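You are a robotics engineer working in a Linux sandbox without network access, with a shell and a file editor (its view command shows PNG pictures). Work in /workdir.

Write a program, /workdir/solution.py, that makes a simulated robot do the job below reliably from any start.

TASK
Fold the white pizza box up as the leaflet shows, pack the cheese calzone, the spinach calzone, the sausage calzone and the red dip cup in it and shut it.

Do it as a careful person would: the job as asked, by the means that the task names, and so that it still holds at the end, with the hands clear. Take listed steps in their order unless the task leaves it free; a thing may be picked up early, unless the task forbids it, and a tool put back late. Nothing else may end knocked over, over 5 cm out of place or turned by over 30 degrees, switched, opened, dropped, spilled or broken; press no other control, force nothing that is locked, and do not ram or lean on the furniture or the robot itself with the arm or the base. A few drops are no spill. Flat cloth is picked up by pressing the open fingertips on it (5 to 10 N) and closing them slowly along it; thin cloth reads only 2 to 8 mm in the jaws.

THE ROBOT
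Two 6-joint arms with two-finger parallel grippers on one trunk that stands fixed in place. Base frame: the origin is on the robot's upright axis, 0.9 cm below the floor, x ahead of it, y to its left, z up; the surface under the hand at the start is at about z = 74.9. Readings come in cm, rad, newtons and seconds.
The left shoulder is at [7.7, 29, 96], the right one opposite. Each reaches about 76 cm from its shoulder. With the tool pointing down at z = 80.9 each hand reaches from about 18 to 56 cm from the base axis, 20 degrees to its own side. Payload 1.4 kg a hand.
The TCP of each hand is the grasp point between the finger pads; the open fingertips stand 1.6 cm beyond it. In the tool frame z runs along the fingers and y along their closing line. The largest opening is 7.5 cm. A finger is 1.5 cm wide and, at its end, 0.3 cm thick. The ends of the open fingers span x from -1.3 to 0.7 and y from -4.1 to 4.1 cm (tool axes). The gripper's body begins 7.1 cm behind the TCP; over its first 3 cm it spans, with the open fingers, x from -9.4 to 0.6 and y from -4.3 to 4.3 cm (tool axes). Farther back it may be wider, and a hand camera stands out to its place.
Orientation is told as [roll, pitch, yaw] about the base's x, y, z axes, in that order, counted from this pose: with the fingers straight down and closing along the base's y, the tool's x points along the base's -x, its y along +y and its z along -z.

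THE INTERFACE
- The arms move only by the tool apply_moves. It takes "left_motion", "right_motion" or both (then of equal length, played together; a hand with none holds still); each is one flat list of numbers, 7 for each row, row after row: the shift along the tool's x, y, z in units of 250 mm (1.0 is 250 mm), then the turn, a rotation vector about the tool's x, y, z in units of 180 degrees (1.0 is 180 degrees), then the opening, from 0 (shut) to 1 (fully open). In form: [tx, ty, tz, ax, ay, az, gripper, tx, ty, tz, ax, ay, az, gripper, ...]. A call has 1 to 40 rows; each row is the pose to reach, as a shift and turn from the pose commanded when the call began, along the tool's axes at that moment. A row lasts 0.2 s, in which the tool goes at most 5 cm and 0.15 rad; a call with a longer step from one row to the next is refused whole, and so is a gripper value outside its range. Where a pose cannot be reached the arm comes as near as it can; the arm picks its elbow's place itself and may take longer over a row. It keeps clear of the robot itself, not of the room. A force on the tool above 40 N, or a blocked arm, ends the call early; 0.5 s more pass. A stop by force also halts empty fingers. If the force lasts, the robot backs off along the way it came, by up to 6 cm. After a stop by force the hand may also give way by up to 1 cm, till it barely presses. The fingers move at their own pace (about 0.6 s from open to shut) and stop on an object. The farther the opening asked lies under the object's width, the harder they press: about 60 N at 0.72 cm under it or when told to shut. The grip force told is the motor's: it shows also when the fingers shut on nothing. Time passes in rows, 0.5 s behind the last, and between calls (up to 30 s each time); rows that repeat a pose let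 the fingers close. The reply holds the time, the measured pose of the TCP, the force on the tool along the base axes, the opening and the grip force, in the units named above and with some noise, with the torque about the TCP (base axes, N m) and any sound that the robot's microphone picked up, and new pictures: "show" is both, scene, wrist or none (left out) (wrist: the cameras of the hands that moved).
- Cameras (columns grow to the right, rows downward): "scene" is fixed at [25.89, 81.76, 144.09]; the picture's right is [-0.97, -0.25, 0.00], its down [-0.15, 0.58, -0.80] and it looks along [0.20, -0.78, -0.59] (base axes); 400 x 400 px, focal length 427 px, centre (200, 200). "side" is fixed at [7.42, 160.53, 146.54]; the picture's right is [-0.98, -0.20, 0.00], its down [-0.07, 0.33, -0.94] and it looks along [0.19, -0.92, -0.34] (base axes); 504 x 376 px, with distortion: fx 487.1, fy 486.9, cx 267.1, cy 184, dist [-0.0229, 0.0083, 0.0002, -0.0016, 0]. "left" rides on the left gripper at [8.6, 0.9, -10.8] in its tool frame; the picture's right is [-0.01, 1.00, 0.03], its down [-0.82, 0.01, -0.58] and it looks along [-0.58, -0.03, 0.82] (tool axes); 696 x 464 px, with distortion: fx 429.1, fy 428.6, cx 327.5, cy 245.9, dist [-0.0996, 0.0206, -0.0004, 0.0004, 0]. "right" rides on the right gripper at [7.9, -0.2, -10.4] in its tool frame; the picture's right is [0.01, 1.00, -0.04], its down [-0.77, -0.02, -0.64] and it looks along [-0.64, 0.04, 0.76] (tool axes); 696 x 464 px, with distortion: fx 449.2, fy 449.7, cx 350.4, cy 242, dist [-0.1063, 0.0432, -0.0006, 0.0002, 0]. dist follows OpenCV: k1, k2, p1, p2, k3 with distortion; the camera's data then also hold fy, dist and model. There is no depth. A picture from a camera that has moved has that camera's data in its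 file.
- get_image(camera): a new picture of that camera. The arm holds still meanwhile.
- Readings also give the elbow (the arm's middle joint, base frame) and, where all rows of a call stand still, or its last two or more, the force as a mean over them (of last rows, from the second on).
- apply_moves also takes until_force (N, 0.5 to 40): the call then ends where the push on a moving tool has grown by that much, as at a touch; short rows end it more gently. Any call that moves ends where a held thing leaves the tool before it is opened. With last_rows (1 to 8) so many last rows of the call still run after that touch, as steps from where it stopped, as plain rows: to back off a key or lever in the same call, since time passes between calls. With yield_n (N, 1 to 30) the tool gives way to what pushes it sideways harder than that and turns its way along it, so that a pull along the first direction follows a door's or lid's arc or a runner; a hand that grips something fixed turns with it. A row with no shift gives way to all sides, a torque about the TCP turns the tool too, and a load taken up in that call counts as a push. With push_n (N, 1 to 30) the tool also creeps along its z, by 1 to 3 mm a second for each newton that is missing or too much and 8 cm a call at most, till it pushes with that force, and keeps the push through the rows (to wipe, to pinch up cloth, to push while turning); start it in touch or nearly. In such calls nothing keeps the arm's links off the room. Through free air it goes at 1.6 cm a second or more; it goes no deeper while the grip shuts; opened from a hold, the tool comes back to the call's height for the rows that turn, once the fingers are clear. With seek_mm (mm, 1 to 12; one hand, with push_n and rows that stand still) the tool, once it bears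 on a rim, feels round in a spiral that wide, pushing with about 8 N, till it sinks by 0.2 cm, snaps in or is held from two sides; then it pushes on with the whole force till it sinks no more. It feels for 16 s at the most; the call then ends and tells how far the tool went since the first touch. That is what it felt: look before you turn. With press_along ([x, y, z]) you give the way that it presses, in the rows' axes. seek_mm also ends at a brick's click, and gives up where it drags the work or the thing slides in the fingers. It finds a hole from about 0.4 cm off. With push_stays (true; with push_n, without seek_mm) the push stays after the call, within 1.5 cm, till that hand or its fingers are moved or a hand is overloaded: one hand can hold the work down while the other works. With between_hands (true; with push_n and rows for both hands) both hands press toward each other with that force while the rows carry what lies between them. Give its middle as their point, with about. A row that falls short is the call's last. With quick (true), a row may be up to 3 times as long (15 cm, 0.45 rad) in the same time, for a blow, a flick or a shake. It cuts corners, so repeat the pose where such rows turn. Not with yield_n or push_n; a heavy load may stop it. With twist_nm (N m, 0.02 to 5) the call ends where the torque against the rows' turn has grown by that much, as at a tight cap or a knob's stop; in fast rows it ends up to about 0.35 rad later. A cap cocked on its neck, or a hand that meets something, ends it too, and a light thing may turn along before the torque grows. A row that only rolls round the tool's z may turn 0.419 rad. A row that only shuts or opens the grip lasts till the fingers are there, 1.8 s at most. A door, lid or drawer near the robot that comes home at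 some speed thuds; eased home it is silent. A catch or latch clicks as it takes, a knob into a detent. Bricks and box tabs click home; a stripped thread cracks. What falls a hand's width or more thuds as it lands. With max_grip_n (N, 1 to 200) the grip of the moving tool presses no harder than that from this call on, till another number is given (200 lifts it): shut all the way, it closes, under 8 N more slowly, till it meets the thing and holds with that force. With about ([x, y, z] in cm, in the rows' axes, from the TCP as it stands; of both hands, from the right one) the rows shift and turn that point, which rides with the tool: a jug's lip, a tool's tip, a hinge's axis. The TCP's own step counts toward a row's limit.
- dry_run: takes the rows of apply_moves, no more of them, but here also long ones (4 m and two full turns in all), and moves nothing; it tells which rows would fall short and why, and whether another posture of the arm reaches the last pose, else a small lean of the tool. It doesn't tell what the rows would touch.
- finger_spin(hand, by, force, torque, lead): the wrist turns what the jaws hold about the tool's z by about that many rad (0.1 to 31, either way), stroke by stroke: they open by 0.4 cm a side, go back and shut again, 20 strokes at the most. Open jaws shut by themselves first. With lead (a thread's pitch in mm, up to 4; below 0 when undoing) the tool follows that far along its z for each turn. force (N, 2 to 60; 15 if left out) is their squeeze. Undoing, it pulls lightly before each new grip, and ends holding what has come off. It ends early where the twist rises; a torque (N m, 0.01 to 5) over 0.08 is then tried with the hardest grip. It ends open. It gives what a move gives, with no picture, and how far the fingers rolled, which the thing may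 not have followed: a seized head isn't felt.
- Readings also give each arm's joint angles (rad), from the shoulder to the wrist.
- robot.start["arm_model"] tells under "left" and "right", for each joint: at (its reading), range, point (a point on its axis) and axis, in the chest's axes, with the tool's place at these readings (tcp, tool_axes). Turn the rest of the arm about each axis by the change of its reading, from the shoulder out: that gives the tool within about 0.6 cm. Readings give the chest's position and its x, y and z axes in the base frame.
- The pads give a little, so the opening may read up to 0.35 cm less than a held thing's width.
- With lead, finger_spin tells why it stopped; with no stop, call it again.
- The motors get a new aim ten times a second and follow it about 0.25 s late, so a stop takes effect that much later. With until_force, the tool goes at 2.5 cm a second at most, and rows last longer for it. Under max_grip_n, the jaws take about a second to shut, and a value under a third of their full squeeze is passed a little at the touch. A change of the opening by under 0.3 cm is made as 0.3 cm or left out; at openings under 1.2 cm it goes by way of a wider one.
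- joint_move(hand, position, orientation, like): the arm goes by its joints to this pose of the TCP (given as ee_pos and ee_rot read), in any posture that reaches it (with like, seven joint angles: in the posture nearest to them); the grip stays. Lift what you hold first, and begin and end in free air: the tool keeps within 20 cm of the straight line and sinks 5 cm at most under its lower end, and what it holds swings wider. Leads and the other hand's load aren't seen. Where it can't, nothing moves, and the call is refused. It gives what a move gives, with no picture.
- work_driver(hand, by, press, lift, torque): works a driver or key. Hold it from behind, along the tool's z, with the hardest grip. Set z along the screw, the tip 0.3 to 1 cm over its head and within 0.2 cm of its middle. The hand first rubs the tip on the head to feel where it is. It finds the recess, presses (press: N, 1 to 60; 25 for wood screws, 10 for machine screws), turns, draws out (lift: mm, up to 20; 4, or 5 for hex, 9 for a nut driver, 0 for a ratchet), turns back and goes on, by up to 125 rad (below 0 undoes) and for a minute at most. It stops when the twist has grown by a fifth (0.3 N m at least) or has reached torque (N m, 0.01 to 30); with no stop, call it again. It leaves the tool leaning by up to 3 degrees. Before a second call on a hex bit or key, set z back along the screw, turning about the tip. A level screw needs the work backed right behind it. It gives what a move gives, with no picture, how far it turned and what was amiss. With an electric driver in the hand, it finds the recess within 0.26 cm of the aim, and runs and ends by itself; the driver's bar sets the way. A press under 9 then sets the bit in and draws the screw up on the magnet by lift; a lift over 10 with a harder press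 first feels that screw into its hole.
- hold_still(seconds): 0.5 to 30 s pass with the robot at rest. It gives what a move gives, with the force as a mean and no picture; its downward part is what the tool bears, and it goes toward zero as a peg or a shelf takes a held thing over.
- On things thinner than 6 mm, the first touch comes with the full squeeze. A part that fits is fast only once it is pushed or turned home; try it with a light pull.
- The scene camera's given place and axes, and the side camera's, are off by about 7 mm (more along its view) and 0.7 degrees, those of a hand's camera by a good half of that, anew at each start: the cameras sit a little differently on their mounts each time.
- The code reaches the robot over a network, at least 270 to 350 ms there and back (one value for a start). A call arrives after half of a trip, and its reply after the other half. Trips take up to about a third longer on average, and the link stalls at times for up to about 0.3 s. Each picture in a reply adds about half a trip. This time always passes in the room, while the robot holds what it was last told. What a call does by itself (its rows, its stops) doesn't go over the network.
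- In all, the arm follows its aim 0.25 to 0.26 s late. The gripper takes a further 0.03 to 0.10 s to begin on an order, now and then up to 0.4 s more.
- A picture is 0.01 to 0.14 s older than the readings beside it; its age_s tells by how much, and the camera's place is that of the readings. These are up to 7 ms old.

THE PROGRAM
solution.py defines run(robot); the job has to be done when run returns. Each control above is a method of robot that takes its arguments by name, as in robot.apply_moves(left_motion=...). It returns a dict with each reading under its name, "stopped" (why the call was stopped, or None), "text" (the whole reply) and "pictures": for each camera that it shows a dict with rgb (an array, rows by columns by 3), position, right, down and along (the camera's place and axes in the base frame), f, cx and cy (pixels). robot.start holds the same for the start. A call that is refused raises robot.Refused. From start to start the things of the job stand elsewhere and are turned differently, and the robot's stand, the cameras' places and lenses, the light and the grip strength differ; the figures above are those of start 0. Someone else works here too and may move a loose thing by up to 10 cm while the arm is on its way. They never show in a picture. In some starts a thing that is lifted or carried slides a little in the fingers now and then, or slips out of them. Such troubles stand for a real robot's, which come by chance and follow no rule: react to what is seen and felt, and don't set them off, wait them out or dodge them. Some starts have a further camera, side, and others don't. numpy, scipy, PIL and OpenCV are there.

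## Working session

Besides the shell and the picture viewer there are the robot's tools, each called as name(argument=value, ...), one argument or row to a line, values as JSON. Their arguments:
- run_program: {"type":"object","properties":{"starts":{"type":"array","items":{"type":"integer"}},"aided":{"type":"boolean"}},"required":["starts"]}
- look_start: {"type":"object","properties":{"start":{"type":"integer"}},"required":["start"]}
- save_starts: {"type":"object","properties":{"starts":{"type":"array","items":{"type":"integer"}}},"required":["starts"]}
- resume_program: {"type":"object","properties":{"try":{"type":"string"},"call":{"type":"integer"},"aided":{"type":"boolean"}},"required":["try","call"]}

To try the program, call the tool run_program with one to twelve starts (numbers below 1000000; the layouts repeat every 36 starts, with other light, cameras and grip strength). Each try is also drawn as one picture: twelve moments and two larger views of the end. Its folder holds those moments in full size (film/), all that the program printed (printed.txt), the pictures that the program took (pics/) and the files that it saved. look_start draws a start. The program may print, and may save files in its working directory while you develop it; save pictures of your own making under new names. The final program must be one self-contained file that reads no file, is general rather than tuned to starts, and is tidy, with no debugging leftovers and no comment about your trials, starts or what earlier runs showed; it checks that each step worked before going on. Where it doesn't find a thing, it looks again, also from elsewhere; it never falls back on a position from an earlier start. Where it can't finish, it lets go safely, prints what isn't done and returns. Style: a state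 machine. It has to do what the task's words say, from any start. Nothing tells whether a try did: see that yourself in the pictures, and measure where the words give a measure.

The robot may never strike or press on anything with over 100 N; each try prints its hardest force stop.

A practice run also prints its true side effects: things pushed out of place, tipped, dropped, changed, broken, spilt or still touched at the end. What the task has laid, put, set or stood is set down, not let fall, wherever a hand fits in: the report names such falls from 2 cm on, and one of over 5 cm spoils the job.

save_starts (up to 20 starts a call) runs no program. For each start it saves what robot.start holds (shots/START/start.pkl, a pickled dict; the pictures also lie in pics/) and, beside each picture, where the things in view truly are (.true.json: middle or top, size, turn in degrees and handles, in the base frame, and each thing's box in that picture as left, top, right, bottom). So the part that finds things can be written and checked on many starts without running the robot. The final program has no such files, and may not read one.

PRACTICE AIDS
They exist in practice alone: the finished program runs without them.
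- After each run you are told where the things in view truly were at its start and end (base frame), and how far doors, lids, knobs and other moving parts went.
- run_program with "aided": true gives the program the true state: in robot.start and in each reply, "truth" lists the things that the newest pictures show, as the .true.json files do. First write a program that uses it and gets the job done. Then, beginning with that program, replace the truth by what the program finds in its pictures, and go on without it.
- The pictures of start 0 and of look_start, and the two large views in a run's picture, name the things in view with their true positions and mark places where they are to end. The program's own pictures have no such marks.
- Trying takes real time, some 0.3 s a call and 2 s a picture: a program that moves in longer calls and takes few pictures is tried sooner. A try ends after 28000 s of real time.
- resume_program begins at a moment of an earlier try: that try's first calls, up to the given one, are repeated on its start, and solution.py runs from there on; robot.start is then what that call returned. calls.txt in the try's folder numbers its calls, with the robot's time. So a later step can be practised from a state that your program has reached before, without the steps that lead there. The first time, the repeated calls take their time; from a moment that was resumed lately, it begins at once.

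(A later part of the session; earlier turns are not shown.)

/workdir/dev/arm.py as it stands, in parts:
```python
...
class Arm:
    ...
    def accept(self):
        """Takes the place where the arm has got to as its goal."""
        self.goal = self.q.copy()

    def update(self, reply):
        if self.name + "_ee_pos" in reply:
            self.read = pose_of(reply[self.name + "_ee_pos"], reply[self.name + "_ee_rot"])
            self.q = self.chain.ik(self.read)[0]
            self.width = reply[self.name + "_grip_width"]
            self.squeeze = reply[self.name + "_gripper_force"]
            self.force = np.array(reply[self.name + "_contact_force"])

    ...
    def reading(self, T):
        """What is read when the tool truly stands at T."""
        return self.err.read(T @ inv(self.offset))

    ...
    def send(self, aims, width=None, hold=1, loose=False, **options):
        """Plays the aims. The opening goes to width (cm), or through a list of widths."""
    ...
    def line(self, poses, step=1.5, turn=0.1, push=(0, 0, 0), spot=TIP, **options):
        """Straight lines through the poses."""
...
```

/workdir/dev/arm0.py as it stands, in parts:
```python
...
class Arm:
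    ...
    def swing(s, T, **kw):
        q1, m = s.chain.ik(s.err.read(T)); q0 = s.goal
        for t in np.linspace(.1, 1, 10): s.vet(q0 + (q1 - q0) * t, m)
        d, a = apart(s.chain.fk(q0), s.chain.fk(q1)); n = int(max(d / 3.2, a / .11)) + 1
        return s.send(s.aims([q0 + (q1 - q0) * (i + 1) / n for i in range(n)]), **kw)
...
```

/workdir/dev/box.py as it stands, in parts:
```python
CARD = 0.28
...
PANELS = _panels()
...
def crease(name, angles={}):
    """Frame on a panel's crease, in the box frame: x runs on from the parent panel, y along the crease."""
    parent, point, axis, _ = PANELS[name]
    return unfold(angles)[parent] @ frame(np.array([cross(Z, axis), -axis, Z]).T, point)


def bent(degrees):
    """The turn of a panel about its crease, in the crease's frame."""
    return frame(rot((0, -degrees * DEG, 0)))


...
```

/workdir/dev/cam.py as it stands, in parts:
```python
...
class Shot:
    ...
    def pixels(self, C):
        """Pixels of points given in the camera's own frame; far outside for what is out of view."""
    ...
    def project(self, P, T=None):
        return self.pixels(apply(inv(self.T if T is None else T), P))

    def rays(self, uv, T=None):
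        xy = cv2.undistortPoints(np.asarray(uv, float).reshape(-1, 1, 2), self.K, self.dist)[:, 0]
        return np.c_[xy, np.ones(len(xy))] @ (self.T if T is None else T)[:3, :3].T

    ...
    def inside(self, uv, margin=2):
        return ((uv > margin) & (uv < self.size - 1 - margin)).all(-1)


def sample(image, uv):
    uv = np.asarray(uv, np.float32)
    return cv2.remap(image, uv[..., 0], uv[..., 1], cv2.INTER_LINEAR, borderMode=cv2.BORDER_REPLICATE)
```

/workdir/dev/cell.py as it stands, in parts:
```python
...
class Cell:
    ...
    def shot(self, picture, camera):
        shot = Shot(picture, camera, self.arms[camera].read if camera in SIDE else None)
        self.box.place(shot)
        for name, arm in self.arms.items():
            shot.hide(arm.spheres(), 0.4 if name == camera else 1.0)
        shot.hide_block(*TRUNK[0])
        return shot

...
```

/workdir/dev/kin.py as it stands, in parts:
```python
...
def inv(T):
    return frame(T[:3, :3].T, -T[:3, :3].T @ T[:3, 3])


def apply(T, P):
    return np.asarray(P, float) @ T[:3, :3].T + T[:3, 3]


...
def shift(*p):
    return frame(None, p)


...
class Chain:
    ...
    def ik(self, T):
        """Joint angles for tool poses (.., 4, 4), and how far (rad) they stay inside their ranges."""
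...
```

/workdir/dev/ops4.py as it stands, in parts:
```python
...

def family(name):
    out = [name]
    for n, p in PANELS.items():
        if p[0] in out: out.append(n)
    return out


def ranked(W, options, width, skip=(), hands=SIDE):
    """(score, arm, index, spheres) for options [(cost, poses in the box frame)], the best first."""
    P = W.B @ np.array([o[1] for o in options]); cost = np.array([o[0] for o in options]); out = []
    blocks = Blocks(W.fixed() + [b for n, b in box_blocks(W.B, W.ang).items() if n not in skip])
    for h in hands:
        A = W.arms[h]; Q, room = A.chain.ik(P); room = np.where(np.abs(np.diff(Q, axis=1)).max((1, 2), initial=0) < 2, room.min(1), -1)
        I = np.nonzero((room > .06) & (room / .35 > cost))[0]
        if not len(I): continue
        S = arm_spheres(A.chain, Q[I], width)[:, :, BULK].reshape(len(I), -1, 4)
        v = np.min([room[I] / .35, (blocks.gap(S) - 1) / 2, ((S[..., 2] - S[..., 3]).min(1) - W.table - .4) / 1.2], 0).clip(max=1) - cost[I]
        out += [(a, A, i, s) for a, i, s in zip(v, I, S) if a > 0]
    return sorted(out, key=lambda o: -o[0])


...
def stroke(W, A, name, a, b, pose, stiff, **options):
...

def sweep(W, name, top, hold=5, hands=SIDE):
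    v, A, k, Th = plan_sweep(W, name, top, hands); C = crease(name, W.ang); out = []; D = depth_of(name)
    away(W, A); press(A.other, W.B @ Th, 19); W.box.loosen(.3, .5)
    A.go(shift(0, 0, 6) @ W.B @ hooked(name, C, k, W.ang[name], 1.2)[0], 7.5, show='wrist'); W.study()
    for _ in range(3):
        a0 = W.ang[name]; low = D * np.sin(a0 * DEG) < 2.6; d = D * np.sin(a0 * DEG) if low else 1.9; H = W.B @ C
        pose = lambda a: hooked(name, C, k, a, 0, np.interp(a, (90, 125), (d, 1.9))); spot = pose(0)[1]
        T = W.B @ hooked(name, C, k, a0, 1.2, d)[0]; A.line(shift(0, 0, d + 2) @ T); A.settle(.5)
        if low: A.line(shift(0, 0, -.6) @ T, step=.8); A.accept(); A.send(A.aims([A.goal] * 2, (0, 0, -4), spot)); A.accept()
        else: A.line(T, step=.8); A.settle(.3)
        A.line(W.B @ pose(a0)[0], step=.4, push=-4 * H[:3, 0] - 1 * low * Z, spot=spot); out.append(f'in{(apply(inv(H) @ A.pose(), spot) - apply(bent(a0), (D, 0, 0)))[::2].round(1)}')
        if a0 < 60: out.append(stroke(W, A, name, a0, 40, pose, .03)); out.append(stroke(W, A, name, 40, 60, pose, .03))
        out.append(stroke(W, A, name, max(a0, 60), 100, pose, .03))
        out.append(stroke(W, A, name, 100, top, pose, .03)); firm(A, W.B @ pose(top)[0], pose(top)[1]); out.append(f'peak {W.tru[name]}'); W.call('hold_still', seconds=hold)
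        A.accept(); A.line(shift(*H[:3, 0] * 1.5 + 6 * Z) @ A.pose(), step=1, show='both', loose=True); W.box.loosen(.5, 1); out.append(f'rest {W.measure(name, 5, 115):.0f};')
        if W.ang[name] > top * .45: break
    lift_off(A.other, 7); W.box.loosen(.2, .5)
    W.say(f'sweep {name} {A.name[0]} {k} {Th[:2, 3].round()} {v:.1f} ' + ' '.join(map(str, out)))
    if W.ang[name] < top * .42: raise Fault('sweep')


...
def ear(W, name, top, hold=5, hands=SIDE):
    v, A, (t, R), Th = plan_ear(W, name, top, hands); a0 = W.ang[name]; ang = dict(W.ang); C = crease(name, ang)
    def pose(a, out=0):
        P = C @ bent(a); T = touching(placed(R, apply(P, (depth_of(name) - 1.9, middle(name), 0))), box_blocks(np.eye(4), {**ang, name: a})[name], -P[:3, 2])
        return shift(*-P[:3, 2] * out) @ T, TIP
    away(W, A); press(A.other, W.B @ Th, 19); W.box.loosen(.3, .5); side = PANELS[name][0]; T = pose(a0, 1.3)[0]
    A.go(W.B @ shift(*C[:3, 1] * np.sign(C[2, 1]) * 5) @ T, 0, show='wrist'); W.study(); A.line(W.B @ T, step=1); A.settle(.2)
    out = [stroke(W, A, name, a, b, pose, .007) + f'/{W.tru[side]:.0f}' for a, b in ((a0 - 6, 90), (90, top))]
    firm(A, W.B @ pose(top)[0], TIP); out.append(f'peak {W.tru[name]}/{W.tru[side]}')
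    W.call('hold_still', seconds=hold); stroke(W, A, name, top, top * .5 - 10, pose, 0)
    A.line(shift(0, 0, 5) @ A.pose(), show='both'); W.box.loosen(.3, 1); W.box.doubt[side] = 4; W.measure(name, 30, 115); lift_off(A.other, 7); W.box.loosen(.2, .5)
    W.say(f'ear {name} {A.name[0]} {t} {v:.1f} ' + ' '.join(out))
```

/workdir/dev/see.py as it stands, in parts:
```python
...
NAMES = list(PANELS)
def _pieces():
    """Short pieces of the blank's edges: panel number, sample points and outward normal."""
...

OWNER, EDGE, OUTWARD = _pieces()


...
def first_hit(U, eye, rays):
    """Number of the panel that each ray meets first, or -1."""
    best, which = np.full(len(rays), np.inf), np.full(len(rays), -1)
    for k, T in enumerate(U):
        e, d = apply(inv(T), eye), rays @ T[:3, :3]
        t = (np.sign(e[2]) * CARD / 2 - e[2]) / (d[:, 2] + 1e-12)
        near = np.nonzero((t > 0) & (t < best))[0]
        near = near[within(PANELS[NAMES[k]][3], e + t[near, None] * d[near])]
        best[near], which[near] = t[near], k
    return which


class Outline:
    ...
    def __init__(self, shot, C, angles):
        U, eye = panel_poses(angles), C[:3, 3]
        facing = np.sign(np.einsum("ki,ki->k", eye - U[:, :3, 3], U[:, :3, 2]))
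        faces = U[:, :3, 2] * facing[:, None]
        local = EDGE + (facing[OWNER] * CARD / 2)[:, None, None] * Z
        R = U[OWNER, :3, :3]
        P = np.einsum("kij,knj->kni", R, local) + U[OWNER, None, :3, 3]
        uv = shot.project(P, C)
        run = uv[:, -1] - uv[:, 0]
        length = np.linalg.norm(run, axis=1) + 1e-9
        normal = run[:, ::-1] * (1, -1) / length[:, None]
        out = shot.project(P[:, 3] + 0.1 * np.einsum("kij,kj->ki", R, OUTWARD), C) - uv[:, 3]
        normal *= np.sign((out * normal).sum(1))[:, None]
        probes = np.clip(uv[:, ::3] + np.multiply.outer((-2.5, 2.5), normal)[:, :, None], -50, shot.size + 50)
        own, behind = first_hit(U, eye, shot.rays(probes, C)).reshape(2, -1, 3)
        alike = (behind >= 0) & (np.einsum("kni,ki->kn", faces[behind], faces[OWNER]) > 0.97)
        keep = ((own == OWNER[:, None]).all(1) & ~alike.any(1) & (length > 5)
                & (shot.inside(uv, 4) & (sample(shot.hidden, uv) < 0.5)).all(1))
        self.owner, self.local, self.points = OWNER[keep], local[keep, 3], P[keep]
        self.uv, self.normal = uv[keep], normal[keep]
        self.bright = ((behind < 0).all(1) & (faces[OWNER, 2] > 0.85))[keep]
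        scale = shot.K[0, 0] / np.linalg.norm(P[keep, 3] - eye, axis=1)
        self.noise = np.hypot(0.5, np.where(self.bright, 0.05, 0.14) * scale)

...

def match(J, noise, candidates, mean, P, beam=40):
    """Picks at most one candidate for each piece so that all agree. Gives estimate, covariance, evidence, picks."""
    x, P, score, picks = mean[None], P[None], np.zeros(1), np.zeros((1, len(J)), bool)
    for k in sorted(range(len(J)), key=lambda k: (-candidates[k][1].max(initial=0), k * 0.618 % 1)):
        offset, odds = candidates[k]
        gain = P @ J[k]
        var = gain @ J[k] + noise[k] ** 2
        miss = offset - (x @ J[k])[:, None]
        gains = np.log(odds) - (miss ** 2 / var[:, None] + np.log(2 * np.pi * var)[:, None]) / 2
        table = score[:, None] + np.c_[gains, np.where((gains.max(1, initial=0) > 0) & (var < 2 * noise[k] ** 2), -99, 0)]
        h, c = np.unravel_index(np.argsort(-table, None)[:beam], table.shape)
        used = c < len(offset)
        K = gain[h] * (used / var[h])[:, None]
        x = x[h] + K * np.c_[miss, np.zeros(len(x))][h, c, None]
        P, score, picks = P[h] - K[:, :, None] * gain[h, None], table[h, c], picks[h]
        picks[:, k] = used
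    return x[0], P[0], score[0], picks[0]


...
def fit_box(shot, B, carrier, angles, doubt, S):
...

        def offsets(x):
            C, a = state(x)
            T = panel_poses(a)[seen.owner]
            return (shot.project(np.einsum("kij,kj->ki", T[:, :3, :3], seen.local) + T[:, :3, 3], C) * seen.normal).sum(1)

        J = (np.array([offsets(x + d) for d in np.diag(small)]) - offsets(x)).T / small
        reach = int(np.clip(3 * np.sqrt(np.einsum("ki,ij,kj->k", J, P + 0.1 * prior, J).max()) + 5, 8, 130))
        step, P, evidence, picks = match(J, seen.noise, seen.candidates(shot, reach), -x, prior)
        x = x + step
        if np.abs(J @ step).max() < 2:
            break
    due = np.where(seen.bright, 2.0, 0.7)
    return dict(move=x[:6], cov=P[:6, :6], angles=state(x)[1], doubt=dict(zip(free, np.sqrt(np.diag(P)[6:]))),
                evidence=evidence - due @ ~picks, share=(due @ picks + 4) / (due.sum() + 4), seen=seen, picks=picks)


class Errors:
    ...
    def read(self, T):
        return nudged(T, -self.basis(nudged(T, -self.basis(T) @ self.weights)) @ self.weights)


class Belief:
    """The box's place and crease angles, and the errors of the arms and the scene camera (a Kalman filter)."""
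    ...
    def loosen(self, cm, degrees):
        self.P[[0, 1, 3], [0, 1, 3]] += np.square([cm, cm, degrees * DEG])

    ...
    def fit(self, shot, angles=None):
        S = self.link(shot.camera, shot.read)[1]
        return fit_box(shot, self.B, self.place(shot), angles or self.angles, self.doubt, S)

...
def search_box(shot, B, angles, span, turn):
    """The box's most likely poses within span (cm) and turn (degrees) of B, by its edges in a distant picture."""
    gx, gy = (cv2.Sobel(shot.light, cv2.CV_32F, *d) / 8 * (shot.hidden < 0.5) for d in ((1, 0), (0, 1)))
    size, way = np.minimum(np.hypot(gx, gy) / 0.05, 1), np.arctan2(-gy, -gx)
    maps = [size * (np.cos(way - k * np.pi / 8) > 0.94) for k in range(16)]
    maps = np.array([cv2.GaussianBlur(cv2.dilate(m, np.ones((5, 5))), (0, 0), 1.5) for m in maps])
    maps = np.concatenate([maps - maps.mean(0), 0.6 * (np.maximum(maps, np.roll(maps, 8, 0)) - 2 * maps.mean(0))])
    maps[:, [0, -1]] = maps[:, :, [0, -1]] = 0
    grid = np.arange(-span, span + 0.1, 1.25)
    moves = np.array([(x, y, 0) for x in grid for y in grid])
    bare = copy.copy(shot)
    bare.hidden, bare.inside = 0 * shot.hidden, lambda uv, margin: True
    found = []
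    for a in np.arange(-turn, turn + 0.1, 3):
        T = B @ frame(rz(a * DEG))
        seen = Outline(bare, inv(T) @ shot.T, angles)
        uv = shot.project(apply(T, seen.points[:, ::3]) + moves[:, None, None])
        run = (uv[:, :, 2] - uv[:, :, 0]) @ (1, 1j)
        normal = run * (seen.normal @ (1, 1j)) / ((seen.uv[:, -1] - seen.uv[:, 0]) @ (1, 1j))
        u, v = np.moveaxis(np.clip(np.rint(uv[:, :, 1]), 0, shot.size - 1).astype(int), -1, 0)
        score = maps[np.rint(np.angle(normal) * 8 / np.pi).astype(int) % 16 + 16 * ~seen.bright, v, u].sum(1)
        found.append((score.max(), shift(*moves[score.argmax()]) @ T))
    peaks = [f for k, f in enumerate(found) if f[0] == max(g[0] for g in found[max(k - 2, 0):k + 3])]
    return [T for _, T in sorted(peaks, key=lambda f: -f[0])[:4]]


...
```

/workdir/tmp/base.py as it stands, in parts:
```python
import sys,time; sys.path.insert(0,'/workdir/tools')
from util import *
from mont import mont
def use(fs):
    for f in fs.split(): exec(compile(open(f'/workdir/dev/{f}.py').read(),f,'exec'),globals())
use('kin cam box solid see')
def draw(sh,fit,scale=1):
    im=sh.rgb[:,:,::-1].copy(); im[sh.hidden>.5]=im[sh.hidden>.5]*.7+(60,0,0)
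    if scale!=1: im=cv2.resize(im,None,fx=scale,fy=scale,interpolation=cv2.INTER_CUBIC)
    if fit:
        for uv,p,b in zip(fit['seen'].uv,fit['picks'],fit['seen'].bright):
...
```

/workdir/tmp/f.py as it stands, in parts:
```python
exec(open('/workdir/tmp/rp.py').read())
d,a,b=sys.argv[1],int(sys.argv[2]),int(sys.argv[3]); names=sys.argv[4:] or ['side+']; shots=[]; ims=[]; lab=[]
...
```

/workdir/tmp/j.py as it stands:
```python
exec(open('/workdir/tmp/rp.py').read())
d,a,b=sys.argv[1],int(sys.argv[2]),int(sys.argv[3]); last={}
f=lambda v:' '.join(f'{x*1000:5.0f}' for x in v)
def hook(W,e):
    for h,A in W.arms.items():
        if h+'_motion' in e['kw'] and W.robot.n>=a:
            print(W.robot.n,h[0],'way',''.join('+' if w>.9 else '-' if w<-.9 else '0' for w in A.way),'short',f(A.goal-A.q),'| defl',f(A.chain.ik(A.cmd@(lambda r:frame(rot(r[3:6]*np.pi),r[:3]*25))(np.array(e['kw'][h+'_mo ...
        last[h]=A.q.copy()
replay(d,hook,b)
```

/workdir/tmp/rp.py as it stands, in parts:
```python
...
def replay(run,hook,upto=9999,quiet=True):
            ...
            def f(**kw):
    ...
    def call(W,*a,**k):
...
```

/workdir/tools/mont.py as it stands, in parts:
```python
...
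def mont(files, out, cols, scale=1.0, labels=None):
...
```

run_program(
  starts=[18],
  aided=true,
)

```text
start 18: the program ran to its end; ended at 109 s after 38 calls; force stops 0; side effects: calzone box is still touched; calzone box right side is still touched; picture: runs/037_start18/film.png
truly, at the start (base frame, cm): white pizza box middle [39.9, 17.2, 74.6], turned 179.0 degrees; cheese calzone middle [41.4, 52.7, 75.5], turned -9.0 degrees; white pizza box inside top [39.9, 17.0, 74.7], turned 179.0 degrees; spinach calzone middle [53.3, 48.8, 75.5], turned 56.0 degrees; sausage calzone middle [35.0, -42.9, 75.5], turned 136.0 degrees; red dip cup middle [29.2, -29.8, 75.7], turned 164.0 degrees; white pizza box right front ear middle [27.4, 30.8, 74.6], turned to -0.0 degrees (shut 90.0, open 0.0); white pizza box right side middle [27.1, 17.5, 74.6], turned to 0.0 degrees (shut 90.0, open 0.0); white pizza box front wall middle [40.2, 30.5, 74.6], turned to -0.0 degrees (shut 90.0, open 0.0); white pizza box wall top middle [40.3, 33.5, 74.6], turned to -0.0 degrees (shut 90.0, open 0.0); white pizza box inner wall middle [40.4, 36.4, 74.6], turned to 0.0 degrees (shut 90.0, open 0.0); white pizza box lid flap middle [39.0, -21.3, 74.6], turned to 0.0 degrees (shut 90.0, open 0.0); white pizza box right back ear middle [26.8, 4.3, 74.6], turned to 0.0 degrees (shut 90.0, open 0.0); white pizza box left front ear middle [53.0, 30.1, 74.6], turned to -0.0 degrees (shut 90.0, open 0.0); white pizza box back wall middle [39.6, 3.9, 74.6], turned to -0.0 degrees (shut 90.0, open 0.0); white pizza box left side middle [52.7, 16.9, 74.6], turned to 0.0 degrees (shut 90.0, open 0.0)
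truly, at the end (base frame, cm): white pizza box middle [42.5, 17.3, 74.6], turned 178.0 degrees; cheese calzone middle [41.4, 52.7, 75.5], turned -9.0 degrees; white pizza box inside top [42.5, 17.1, 74.7], turned 178.0 degrees; spinach calzone middle [53.3, 48.8, 75.5], turned 56.0 degrees; sausage calzone middle [35.0, -42.9, 75.5], turned 136.0 degrees; red dip cup middle [29.2, -29.8, 75.7], turned 164.0 degrees; white pizza box right side middle [30.1, 17.7, 76.0], turned to 31.7 degrees (shut 90.0, open 0.0); white pizza box left side middle [55.3, 16.9, 74.6], turned to 0.0 degrees (shut 90.0, open 0.0); white pizza box right back ear middle [29.7, 4.4, 76.0], turned to 0.0 degrees (shut 90.0, open 0.0); white pizza box right front ear middle [30.5, 30.9, 76.0], turned to -0.0 degrees (shut 90.0, open 0.0); white pizza box back wall middle [42.1, 3.9, 74.6], turned to 0.0 degrees (shut 90.0, open 0.0); white pizza box front wall middle [42.9, 30.6, 74.6], turned to 0.0 degrees (shut 90.0, open 0.0); white pizza box left back ear middle [54.9, 3.6, 74.6], turned to 0.1 degrees (shut 90.0, open 0.0); white pizza box left front ear middle [55.7, 30.1, 74.6], turned to 0.0 degrees (shut 90.0, open 0.0); white pizza box wall top middle [43.0, 33.6, 74.6], turned to -0.0 degrees (shut 90.0, open 0.0); white pizza box inner wall middle [43.1, 36.5, 74.6], turned to -0.0 degrees (shut 90.0, open 0.0)
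truly, parts that move: white pizza box right front ear turns from 90 (shut) to 0 (open) degrees: -0 at the start, -0 to -0 on the way, -0 at the end; white pizza box right side turns from 90 (shut) to 0 (open) degrees: 0 at the start, 0 to 51.6 on the way, 31.7 at the end; white pizza box front wall turns from 90 (shut) to 0 (open) degrees: -0 at the start, -0 to 0.1 on the way, 0 at the end; white pizza box wall top turns from 90 (shut) to 0 (open) degrees: -0 at the start, -0 to -0 on the way, -0 at the end; white pizza box inner wall turns from 90 (shut) to 0 (open) degrees: 0 at the start, 0 to 0 on the way, -0 at the end; white pizza box lid flap turns from 90 (shut) to 0 (open) degrees: 0 at the start, 0 to 0 on the way, 0 at the end; white pizza box right back ear turns from 90 (shut) to 0 (open) degrees: 0 at the start, 0 to 0 on the way, 0 at the end; white pizza box left front ear turns from 90 (shut) to 0 (open) degrees: -0 at the start, -0 to -0 on the way, 0 at the end
[21] pinch side+ l (0, -1, 0, 36) 0.5 i[-1.4  0.1  0.4] w5.13 g3 o0.3 4.9 peak 33.8 side+=10 | 40.1 17.2 178.0 
    sweep(W, name, 145)
  File "solution.py", line 1196, in sweep
    out.append(stroke(W, A, name, 100, top, pose, .03)); firm(A, W.B @ pose(top)[0], pose(top)[1]); out.append(f'peak {W.tru[name]}'); W.call('hold_still', seconds=hold)
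  File "solution.py", line 1180, in firm
    A.send(A.aims(A.chain.ik((shift(*short.clip(-1, 1)) @ A.chain.fk(A.goal))[None])[0], A.load[:3], spot), loose=True)
  File "solution.py", line 775, in send
    raise Fault(f"{self.name} arm: " + (reply["stopped"] or reply["text"].split("out of reach")[1][:150]))
<run_path>.Fault: right arm: , approached as far as the arm can: row 1 (row 1: the arm would meet the other arm; short by 0.6 cm and 0.0 rad)
right joints allow a turn about the t
calls 38 cpu 5.3
```

```bash
cd /workdir && python3 tmp/f.py 037 24 46 | cut -c1-120; python3 tmp/j.py 037 30 36 | cut -c1-102
```

```text
24 l 4 [-6.   0.7  0.1] z [0.19 0.18] F [-1.  1. 21.] w 0.0 0.0 g 41 10.5 | 40.1 17.2  
25 r 28 [13.1 -0.7  6.4] z [-0.03 -0.64] F [2. 4. 1.] w 7.5 7.5 g 0 10.5 | 40.1 17.2  
26 r 3 [13.4 -0.   3. ] z [-0.03 -0.63] F [-0.  0.  2.] w 7.5 7.5 g 0 10.5 | 40.1 17.2  
27 r 3 [12.6 -0.9  4. ] z [-0.04 -0.65] F [-0.  0. -1.] w 7.5 7.5 g 0 10.5 | 40.1 17.2  
28 r 2 [13.  -0.4  3.7] z [-0.04 -0.64] F [-1. -5. -2.] w 7.5 7.5 g 0 10.5 | 40.1 17.2  
29 r 6 [13.  -0.3  0.4] z [-0.04 -0.65] F [-1.  1.  4.] w 7.5 7.5 g 0 10.5 | 40.1 17.2  
30 r 3 [13.1 -0.3  0.3] z [-0.04 -0.65] F [1. 1. 7.] w 7.5 7.5 g 0 10.5 | 40.1 17.2  
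31 r 5 [11.5  0.   0.3] z [-0.05 -0.64] F [6. 3. 2.] w 7.5 7.5 g 0 10.7 | 40.1 17.2  
32 r 7 [10.9  0.1  2.1] z [-0.04 -0.62] F [ 3. -1. -5.] w 7.5 7.5 g 0 24.8 | 40.1 17.2  
33 r 5 [10.6  0.3  2.9] z [-0.02 -0.62] F [ 5. -1. -5.] w 7.5 7.5 g 0 31.0 | 40.1 17.2  
34 r 8 [9.3 0.4 3.8] z [ 0.03 -0.61] F [11.  6.  2.] w 7.5 7.5 g 0 51.6 | 40.1 17.2  
35 r 9 [10.2  0.1  1.6] z [ 0.13 -0.61] F [15.  5.  7.] w 7.5 7.5 g 0 28.0 | 40.4 17.3  
36 r 2 [9.1 0.1 1.5] z [ 0.13 -0.59] F [13.  3.  5.] w 7.5 7.5 g 0 26.7 | 41.7 17.2  
37 r 2 [8.9 0.1 1.5] z [ 0.15 -0.56] F [14.  7.  5.] w 7.5 7.5 g 0 28.5 | 41.7 17.2  
38 r 2 [ 8.2 -0.   1.7] z [ 0.15 -0.56] F [14.  6.  5.] w 7.5 7.5 g 0 31.2 | 42.3 17.3  
30 r way -++--+ short    -0    -1    -3     3     2    -3 | defl    -6    49    26     6     3     4 |
31 r way -+-+-- short     4     1   -11     4    -6     1 | defl   -26    29   -26    12    52   -35 |
32 r way ---+-- short    -5   -12    -6    -5   -10    -4 | defl   -30   -56   -26    -4    25   -31 |
33 r way ---+-- short   -15   -15   -15   -13     6   -15 | defl   -38   -60   -36   -13    36   -42 |
34 r way -+-+-- short   -27     7   -24   -58    58   -26 | defl   -53    33   -42   -56   100   -57 |
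35 r way -+---- short   -50     5   -33   -87   134   -47 | defl   -74    49   -40  -118   184   -83 |
36 r way -+-+-- short   -42    -1   -40   -99   130   -35 | defl   -67    44   -47   -78   180   -71 |
```

```bash
cd /workdir && python3 - <<'E'
s=open('dev/ops4.py').read()
a=s.index("        if a0 < 60: out.append(stroke("); b=s.index("        A.accept(); A.line(shift(*H[:3, 0] * 1.5")
s=s[:a]+"""        out.append(swing(W, A, name, a0, top, pose, lambda a: (H @ bent(a))[:3, 2] * (1 + .025 * a) - H[:3, 0] * np.interp(a, (20, 70), (4, 0)))); W.call('hold_still', seconds=hold)
"""+s[b:]
s=s.replace("push=-4 * H[:3, 0] - 1 * low * Z","push=-5 * H[:3, 0] - 1 * low * Z")
s=s.replace("def sweep(W","""def swing(W, A, name, start, end, pose, push, lead=20):
    \"\"\"Pushes a panel round its crease, each step from where the hand has truly got to.\"\"\"
    H = W.B @ crease(name, W.ang); grid = np.arange(start, end + 8, 1.0); spot = pose(start)[1]; log = ''
    track = np.array([apply(inv(H) @ W.B @ pose(a)[0], spot)[::2] for a in grid]); a, extra = start, 0.0
    while a < end - 5 and extra < 7:
        aims = []; A.accept(); to = min(a + lead, end + 4)
        for x in np.linspace(a, to, 4)[1:]:
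            aims += A.aims(A.chain.ik(A.reading(W.B @ pose(x)[0])[None])[0], push(a + 5) + extra * (H @ bent(a))[:3, 2], spot)
        A.send(aims, hold=0, loose=True)
        off = np.linalg.norm(track - apply(inv(H) @ A.pose(), spot)[::2], axis=1); a = grid[off.argmin()]
        extra = max(0, extra + np.clip((to - a - 6) / 8, -1, 1.5)); log += f' {a:.0f}:{W.tru[name]:.0f}/{off.min():.1f}'
    return log + f' x{extra:.1f}'


def sweep(W""")
a=s.index("    out = [stroke(W, A, name, a, b, pose, .007)"); b=s.index("    A.line(shift(0, 0, 5) @ A.pose(), show='both'); W.box.loosen(.3, 1)")
s=s[:a]+"""    out = [swing(W, A, name, a0 - 10, top, pose, lambda a: (W.B @ C @ bent(a))[:3, 2] * .007 * max(a, 0), 28), f'side {W.tru[side]}']
    W.call('hold_still', seconds=hold); A.accept()
"""+s[b:]
open('dev/ops4.py','w').write(s)
E
./mk kin cam box solid see arm cell dev ops4 e10
```

```text
(no output)
```

run_program(
  starts=[18],
  aided=true,
)

```text
start 18: the program ran to its end; ended at 161 s after 59 calls; force stops 0; side effects: none; picture: runs/038_start18/film.png
truly, at the start (base frame, cm): white pizza box middle [39.9, 17.2, 74.6], turned 179.0 degrees; cheese calzone middle [41.4, 52.7, 75.5], turned -9.0 degrees; white pizza box inside top [39.9, 17.0, 74.7], turned 179.0 degrees; spinach calzone middle [53.3, 48.8, 75.5], turned 56.0 degrees; sausage calzone middle [35.0, -42.9, 75.5], turned 136.0 degrees; red dip cup middle [29.2, -29.8, 75.7], turned 164.0 degrees; white pizza box right front ear middle [27.4, 30.8, 74.6], turned to -0.0 degrees (shut 90.0, open 0.0); white pizza box right side middle [27.1, 17.5, 74.6], turned to 0.0 degrees (shut 90.0, open 0.0); white pizza box front wall middle [40.2, 30.5, 74.6], turned to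 -0.0 degrees (shut 90.0, open 0.0); white pizza box wall top middle [40.3, 33.5, 74.6], turned to -0.0 degrees (shut 90.0, open 0.0); white pizza box inner wall middle [40.4, 36.4, 74.6], turned to 0.0 degrees (shut 90.0, open 0.0); white pizza box lid flap middle [39.0, -21.3, 74.6], turned to 0.0 degrees (shut 90.0, open 0.0); white pizza box right back ear middle [26.8, 4.3, 74.6], turned to 0.0 degrees (shut 90.0, open 0.0); white pizza box left front ear middle [53.0, 30.1, 74.6], turned to -0.0 degrees (shut 90.0, open 0.0); white pizza box back wall middle [39.6, 3.9, 74.6], turned to -0.0 degrees (shut 90.0, open 0.0); white pizza box left side middle [52.7, 16.9, 74.6], turned to 0.0 degrees (shut 90.0, open 0.0)
truly, at the end (base frame, cm): white pizza box middle [40.4, 17.2, 74.6], turned 178.0 degrees; cheese calzone middle [41.4, 52.7, 75.5], turned -9.0 degrees; white pizza box inside top [40.4, 17.0, 74.7], turned 178.0 degrees; spinach calzone middle [53.3, 48.8, 75.5], turned 56.0 degrees; sausage calzone middle [35.0, -42.9, 75.5], turned 136.0 degrees; red dip cup middle [29.2, -29.8, 75.7], turned 164.0 degrees; white pizza box right side middle [29.9, 17.5, 77.2], turned to 80.7 degrees (shut 90.0, open 0.0); white pizza box left side middle [53.3, 16.8, 74.6], turned to 0.0 degrees (shut 90.0, open 0.0); white pizza box back wall middle [40.0, 3.8, 74.6], turned to -0.0 degrees (shut 90.0, open 0.0); white pizza box right back ear middle [29.4, 4.2, 77.2], turned to -1.2 degrees (shut 90.0, open 0.0); white pizza box left back ear middle [52.8, 3.5, 74.6], turned to 0.0 degrees (shut 90.0, open 0.0); white pizza box right front ear middle [30.2, 30.7, 77.2], turned to -1.2 degrees (shut 90.0, open 0.0); white pizza box front wall middle [40.9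, 30.5, 74.6], turned to -0.0 degrees (shut 90.0, open 0.0); white pizza box left front ear middle [53.6, 30.0, 74.6], turned to 0.0 degrees (shut 90.0, open 0.0); white pizza box wall top middle [40.9, 33.5, 74.6], turned to 0.0 degrees (shut 90.0, open 0.0); white pizza box inner wall middle [41.0, 36.4, 74.6], turned to 0.0 degrees (shut 90.0, open 0.0)
truly, parts that move: white pizza box right front ear turns from 90 (shut) to 0 (open) degrees: -0 at the start, -8.1 to -0 on the way, -1.2 at the end; white pizza box right side turns from 90 (shut) to 0 (open) degrees: 0 at the start, 0 to 138.6 on the way, 80.7 at the end; white pizza box front wall turns from 90 (shut) to 0 (open) degrees: -0 at the start, -0 to -0 on the way, -0 at the end; white pizza box wall top turns from 90 (shut) to 0 (open) degrees: -0 at the start, -0 to -0 on the way, 0 at the end; white pizza box inner wall turns from 90 (shut) to 0 (open) degrees: 0 at the start, 0 to 0 on the way, 0 at the end; white pizza box lid flap turns from 90 (shut) to 0 (open) degrees: 0 at the start, 0 to 0 on the way, 0 at the end; white pizza box right back ear turns from 90 (shut) to 0 (open) degrees: 0 at the start, -8.1 to 0 on the way, -1.2 at the end; white pizza box left front ear turns from 90 (shut) to 0 (open) degrees: -0 at the start, -0 to -0 on the way, 0 at the end
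[20] pinch side+ l (0, -1, 0, 36) 0.5 i[-1.7 -0.1  0.4] w5.13 g4 o-0.1 4.83 peak 34.3 side+=11 | 40.4 17.2 178.0 
[59] sweep side+ r (-40, 1, 0, -3, -5) [-6.  0.] 0.7 in[-0.3 -1.1]  28:24/0.4 39:32/0.2 47:39/0.1 55:47/0.1 65:59/0.1 83:78/0.0 106:101/0.6 132:124/0.9 145:136/0.9 x0.0 rest 56; in[-2.5 -1.2]  92:90/0.3 117:111/0.3 139:133/0.3 143:135/0.2 x0.0 rest 55; in[-2.6 -1.2]  89:88/0.3 114:109/0.3 134:128/0.3 143:135/0.3 x0.0 rest 57; side+=81(57) | 40.4 17.2 178.0 
Traceback (most recent call last):
  File "solution.py", line 1299, in run
    main(r)
  File "solution.py", line 1264, in main
    sweep(W, name, 145)
  File "solution.py", line 1213, in sweep
    if W.ang[name] < top * .42: raise Fault('sweep')
<run_path>.Fault: sweep
calls 59 cpu 6.9
```

```bash
cd /workdir && cat > tmp/m.py <<'E'
exec(open('/workdir/tmp/rp.py').read())
d,n,name=sys.argv[1],int(sys.argv[2]),sys.argv[3]
def hook(W,e):
    if W.robot.n==n:
        import copy
        bx=copy.deepcopy(W.box); bx.loosen(.5,1); bx.doubt[name]=5; ims=[]
        for s in W.fresh:
            print(s.camera,W.tru[name],[(a,round(f['angles'][name]),round(f['evidence'])) for a in range(20,110,8) for f in [bx.fit(s,{**W.ang,name:a})] if f])
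            for a in (W.tru[name],float(sys.argv[4])): ims.append(draw(s,bx.fit(s,{**W.ang,name:a}),1 if s.camera!='scene' else 3)[(slice(380,844),slice(300,996)) if s.camera=='scene' else ()])
        mont(ims,'/workdir/tmp/a.png',2,1)
replay(d,hook,n)
E
python3 tmp/f.py 038 38 44 | cut -c1-100; python3 tmp/m.py 038 58 side+ 57
```

```text
38 r 3 [ 3.1 -0.1  3.5] z [-0.08 -0.65] F [7. 8. 8.] w 7.5 7.5 g 0 136.4 | 40.4 17.2  
40 r 8 [ 4.3 -0.4 10.1] z [-0.09 -0.66] F [-1. -1. -3.] w 7.5 7.5 g 0 80.7 | 40.4 17.2  
41 r 6 [10.4 -0.4  7.3] z [-0.05 -0.65] F [-3. -6. -1.] w 7.5 7.5 g 0 80.7 | 40.4 17.2  
42 r 6 [10.4 -0.5  3.2] z [-0.05 -0.65] F [-1. -1.  2.] w 7.5 7.5 g 0 80.7 | 40.4 17.2  
43 r 5 [ 6.9 -0.5  4.1] z [-0.12 -0.65] F [4. 5. 2.] w 7.5 7.5 g 0 83.7 | 40.4 17.2  
44 r 3 [ 6.5 -0.6  4.5] z [-0.1  -0.65] F [4. 5. 0.] w 7.5 7.5 g 0 90.4 | 40.4 17.2  
scene 80.7 [(20, 28, 137), (28, 31, 137), (36, 35, 157), (44, 38, 159), (52, 56, 159), (60, 58, 159), (68, 68, 137), (76, 76, 137), (84, 84, 137), (92, 92, 137), (100, 100, 137), (108, 108, 137)]
right 80.7 [(20, 20, 47), (28, 28, 47), (36, 36, 60), (44, 44, 60), (52, 53, 62), (60, 57, 62), (68, 77, 73), (76, 78, 73), (84, 79, 73), (92, 81, 74), (100, 110, 51), (108, 109, 46)]
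```

View /workdir/tmp/a.png

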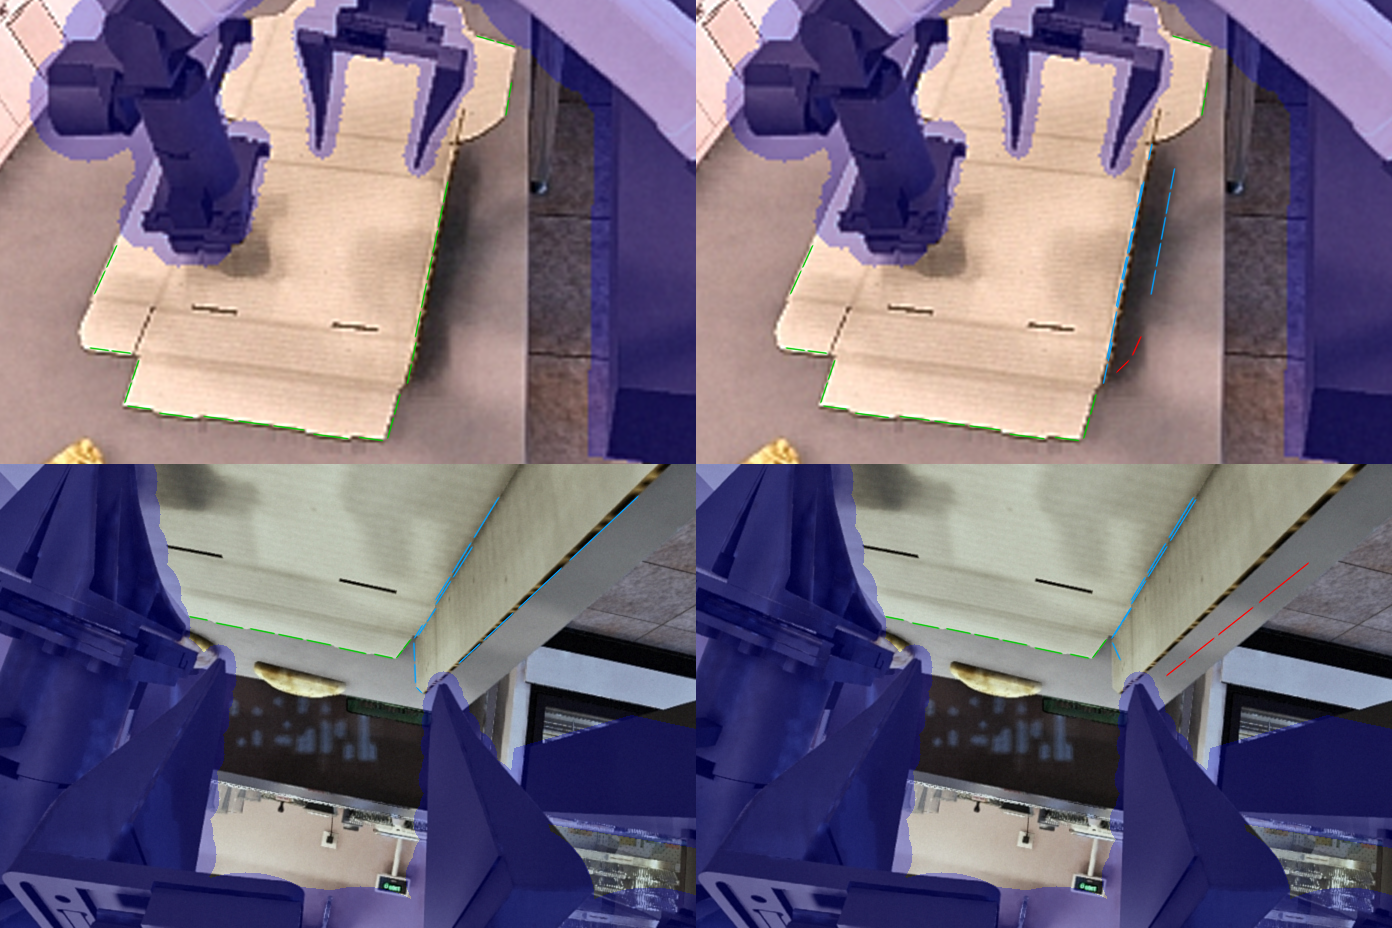

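```bash
cd /workdir && python3 - <<'E'
s=open('dev/see.py').read()
s=s.replace('''OWNER, EDGE, OUTWARD = _pieces()
''','''def _is_cut(k, point):
    """Whether this point of a panel's outline lies on a cut edge rather than on a crease."""
    creases = [n for n, p in PANELS.items() if p[0] and NAMES[k] in (n, p[0])]
    return all(abs(apply(inv(crease(n)), point)[0]) > 0.01 for n in creases)


OWNER, EDGE, OUTWARD = _pieces()
CUT = np.array([_is_cut(k, piece[3]) for k, piece in zip(OWNER, EDGE)])
''')
s=s.replace('''"""Number of the panel that each ray meets first, or -1."""''','''"""Number of the panel that each ray meets first (or -1), and after how many of its lengths."""''')
s=s.replace("    return which\n","    return which, best\n")
a=s.index("        out = shot.project(P[:, 3] + 0.1"); b=s.index("def match(")
s=s[:a]+'''        outward, sight = np.einsum("kij,kj->ki", R, OUTWARD), P[:, 3] - eye
        normal *= np.sign(((shot.project(P[:, 3] + 0.1 * outward, C) - uv[:, 3]) * normal).sum(1))[:, None]
        distance = np.linalg.norm(sight, axis=1)
        # A cut edge that faces the camera shows its flutes as a dark band, this many pixels off the face's edge.
        band = ((shot.project(P[:, 3] - faces[OWNER] * CARD / 2, C) - uv[:, 3]) * normal).sum(1)
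        band *= CUT & ((outward * sight).sum(1) < -0.5 * distance) & (P[:, 3, 2] > 1)
        probes = np.clip(uv[:, ::3] + np.multiply.outer((-2.5, 2.5), normal)[:, :, None], -50, shot.size + 50)
        (own, behind), depth = (v.reshape(2, -1, 3) for v in first_hit(U, eye, shot.rays(probes, C)))
        faced = (own == OWNER[:, None]).all(1)
        alike = ((behind >= 0) & (np.einsum("kni,ki->kn", faces[behind], faces[OWNER]) > 0.97)).any(1)
        bare = (depth > (P[:, ::3] - eye) @ C[:3, 2] - 0.5).all((0, 2))
        keep = (((faced & ~alike) | (bare & (band != 0))) & (length > 5)
                & (shot.inside(uv, 4) & (sample(shot.hidden, uv) < 0.5)).all(1))
        self.owner, self.local, self.points, self.cut = OWNER[keep], local[keep, 3], P[keep], CUT[keep]
        self.uv, self.normal, self.band, self.faced = uv[keep], normal[keep], band[keep], faced[keep]
        self.bright = ((behind < 0).all(1) & (faces[OWNER, 2] > 0.85))[keep]
        self.noise = np.hypot(0.5, np.where(self.bright, 0.05, 0.14) * shot.K[0, 0] / distance[keep])

    def responses(self, shot, reach):
        """The step in brightness and the depth of a dark band across each piece, from -reach to reach pixels."""
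        s = np.arange(-reach - 8, reach + 9)
        S = (self.uv[:, :, None] + self.normal[:, None, None] * s[:, None]).reshape(-1, len(s), 2)
        v = sample(shot.light, S).reshape(-1, 7, len(s))
        shown = (shot.inside(S) & (sample(shot.hidden, S) < 0.5)).reshape(v.shape)[..., 8:-8]

        def at(offset):
            return np.take_along_axis(v, np.arange(8, len(s) - 8) + np.reshape(offset, (-1, 1, 1)), 2)

        d = np.sort((at(-2) + at(-1) - at(1) - at(2)) * shown / 2, 1)
        falling, rising = d[:, 1:4].mean(1), -d[:, 3:6].mean(1)
        wide = np.minimum(np.abs(self.band) + 2, 8).astype(int)
        dark = np.sort((np.minimum(at(-wide), at(wide)) - at(0)) * shown, 1)[:, :5].mean(1)
        return np.where(self.bright[:, None], falling, np.maximum(falling, rising)), dark

    def candidates(self, shot, reach):
        """For each piece, the offsets of the edges found near it and their odds against chance."""
        found = []
        for step, dark, bright, band, faced in zip(*self.responses(shot, reach), self.bright, self.band, self.faced):
            kinds = [(step, 0, *((0.14, 400) if bright else (0.08, 25 if band else 80)))] * int(faced)
            kinds += [(dark, band, np.clip(0.12 * abs(band), 0.08, 0.25), 600)] * int(band != 0)
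            offsets, odds = [], []
            for d, off, full, best in kinds:
                k = 1 + np.nonzero((d[1:-1] > np.maximum(d[:-2], 0.02)) & (d[1:-1] >= d[2:]))[0]
                offsets.append(k - reach - off + 0.5 * (d[k - 1] - d[k + 1]) / (d[k - 1] - 2 * d[k] + d[k + 1]))
                odds.append(best * np.minimum(d[k] / full, 1) ** 2)
            found.append((np.concatenate(offsets), np.concatenate(odds)))
        return found


'''+s[b:]
s=s.replace("""        step, P, evidence, picks = match(J, seen.noise, seen.candidates(shot, reach), -x, prior)
""","""        candidates = seen.candidates(shot, reach)
        step, P, evidence, picks = match(J, seen.noise, candidates, -x, prior)
""")
s=s.replace("""    due = np.where(seen.bright, 2.0, 0.7)
""","""    due = np.where(seen.bright | (np.abs(seen.band) > 1), 2.0, 0.7)
    each = [(np.log(odds / (2.5 * noise)) - ((offsets - at) / noise) ** 2 / 2).max(initial=-least)
            for (offsets, odds), at, noise, least in zip(candidates, J @ step, seen.noise, due)]
    support = dict(zip(NAMES, np.bincount(seen.owner, each * seen.cut, len(NAMES))))
""")
s=s.replace("seen=seen, picks=picks)","support=support, seen=seen, picks=picks)")
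s=s.replace("        score = maps[np.rint(np.angle(normal) * 8 / np.pi).astype(int) % 16 + 16 * ~seen.bright, v, u].sum(1)","        score = maps[np.rint(np.angle(normal) * 8 / np.pi).astype(int) % 16 + 16 * ~seen.bright, v, u] @ seen.faced")
open('dev/see.py','w').write(s)
s=open('dev/box.py').read()
s=s.replace('''def bent(''','''def family(name):
    """The panel and all that hang on it."""
    out = [name]
    for n, (parent, *_) in PANELS.items():
        if parent in out:
            out.append(n)
    return out


def bent(''')
open('dev/box.py','w').write(s)
s=open('dev/ops4.py').read()
a=s.index("def family(name)"); b=s.index("def ranked(")
open('dev/ops4.py','w').write(s[:a]+s[b:])
E
cat > tmp/m.py <<'E'
exec(open('/workdir/tmp/rp.py').read())
d,n,name=sys.argv[1],int(sys.argv[2]),sys.argv[3]
replay(d,lambda *a:0,n)
use('box see'); bx=Belief(W.box.errors); bx.__dict__.update(W.box.__dict__); bx.loosen(.5,1); bx.doubt[name]=5; ims=[]
for s in W.fresh:
    print(s.camera,W.tru[name],[(a,round(f['angles'][name]),round(f['evidence']),round(sum(f['support'][k] for k in family(name)))) for a in range(0,110,8) for f in [bx.fit(s,{**W.ang,name:a})] if f])
    for a in (W.tru[name],float(sys.argv[4])): ims.append(draw(s,bx.fit(s,{**W.ang,name:a}),1 if s.camera!='scene' else 3)[(slice(380,844),slice(300,996)) if s.camera=='scene' else ()])
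mont(ims,'/workdir/tmp/a.png',2,1)
E
python3 tmp/m.py 038 20 side+ 0;python3 tmp/m.py 034 49 side+ 0; python3 tmp/m.py 038 40 side+ 57
```

```text
scene 11.0 [(0, 6, 188, 45), (8, 7, 183, 39), (16, 8, 187, 45), (24, 9, 183, 45), (32, 10, 178, 44), (40, 11, 169, 43), (48, 49, 174, -2), (56, 80, 177, 27), (64, 80, 182, 26), (72, 80, 185, 26), (80, 81, 193, 32), (88, 81, 185, 26), (96, 81, 189, 32), (104, 81, 181, 31)]
left 11.0 [(0, 10, 80, 55), (8, 10, 82, 55), (16, 11, 81, 55), (24, 12, 78, 55), (32, 24, 67, 40), (40, 24, 61, 39), (48, 28, 28, 20), (56, 57, 12, -7), (64, 64, 13, -10), (72, 82, 25, 3), (80, 81, 33, 4), (88, 81, 28, 4), (96, 81, 28, 4), (104, 104, 17, -6)]
left arm: stopped in row 7 (left hand): the force on the tool passed its limit at 40 N (the readings
scene 36.3 [(0, 7, 89, -7), (8, 26, 157, 44), (16, 26, 162, 44), (24, 26, 164, 44), (32, 37, 165, 43), (40, 35, 144, 26), (48, 38, 142, 25), (56, 38, 138, 25), (64, 39, 131, 25), (72, 83, 119, 19), (80, 83, 128, 23), (88, 84, 126, 24), (96, 84, 118, 23), (104, 84, 118, 24)]
right 36.3 [(0, 17, 35, 13), (8, 8, 49, 9), (16, 22, 51, 11), (24, 34, 57, 22), (32, 35, 61, 22), (40, 36, 57, 20), (48, 37, 55, 19), (56, 59, 45, 7), (64, 60, 47, 9), (72, 62, 44, 8), (80, 80, 28, -5), (88, 88, 42, 1), (96, 92, 20, -1), (104, 108, 14, 0)]
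scene 80.7 [(0, 0, 79, -20), (8, 8, 79, -20), (16, 19, 139, -4), (24, 30, 136, -2), (32, 35, 162, 25), (40, 35, 159, 22), (48, 57, 157, 22), (56, 57, 159, 23), (64, 57, 157, 23), (72, 75, 142, 3), (80, 75, 145, 11), (88, 80, 154, 11), (96, 83, 132, 13), (104, 83, 133, 23)]
right 80.7 [(0, -7, 53, 23), (8, -9, 47, 19), (16, 4, 39, 25), (24, 23, 41, -15), (32, 33, 53, -3), (40, 40, 52, -3), (48, 45, 53, -2), (56, 57, 53, -3), (64, 76, 68, 18), (72, 79, 66, 16), (80, 80, 67, 16), (88, 81, 66, 16), (96, 82, 62, 16), (104, 111, 42, 5)]
```

```bash
cd /workdir && python3 tmp/m.py 038 40 side+ 16 >/dev/null
```

```text
(no output)
```

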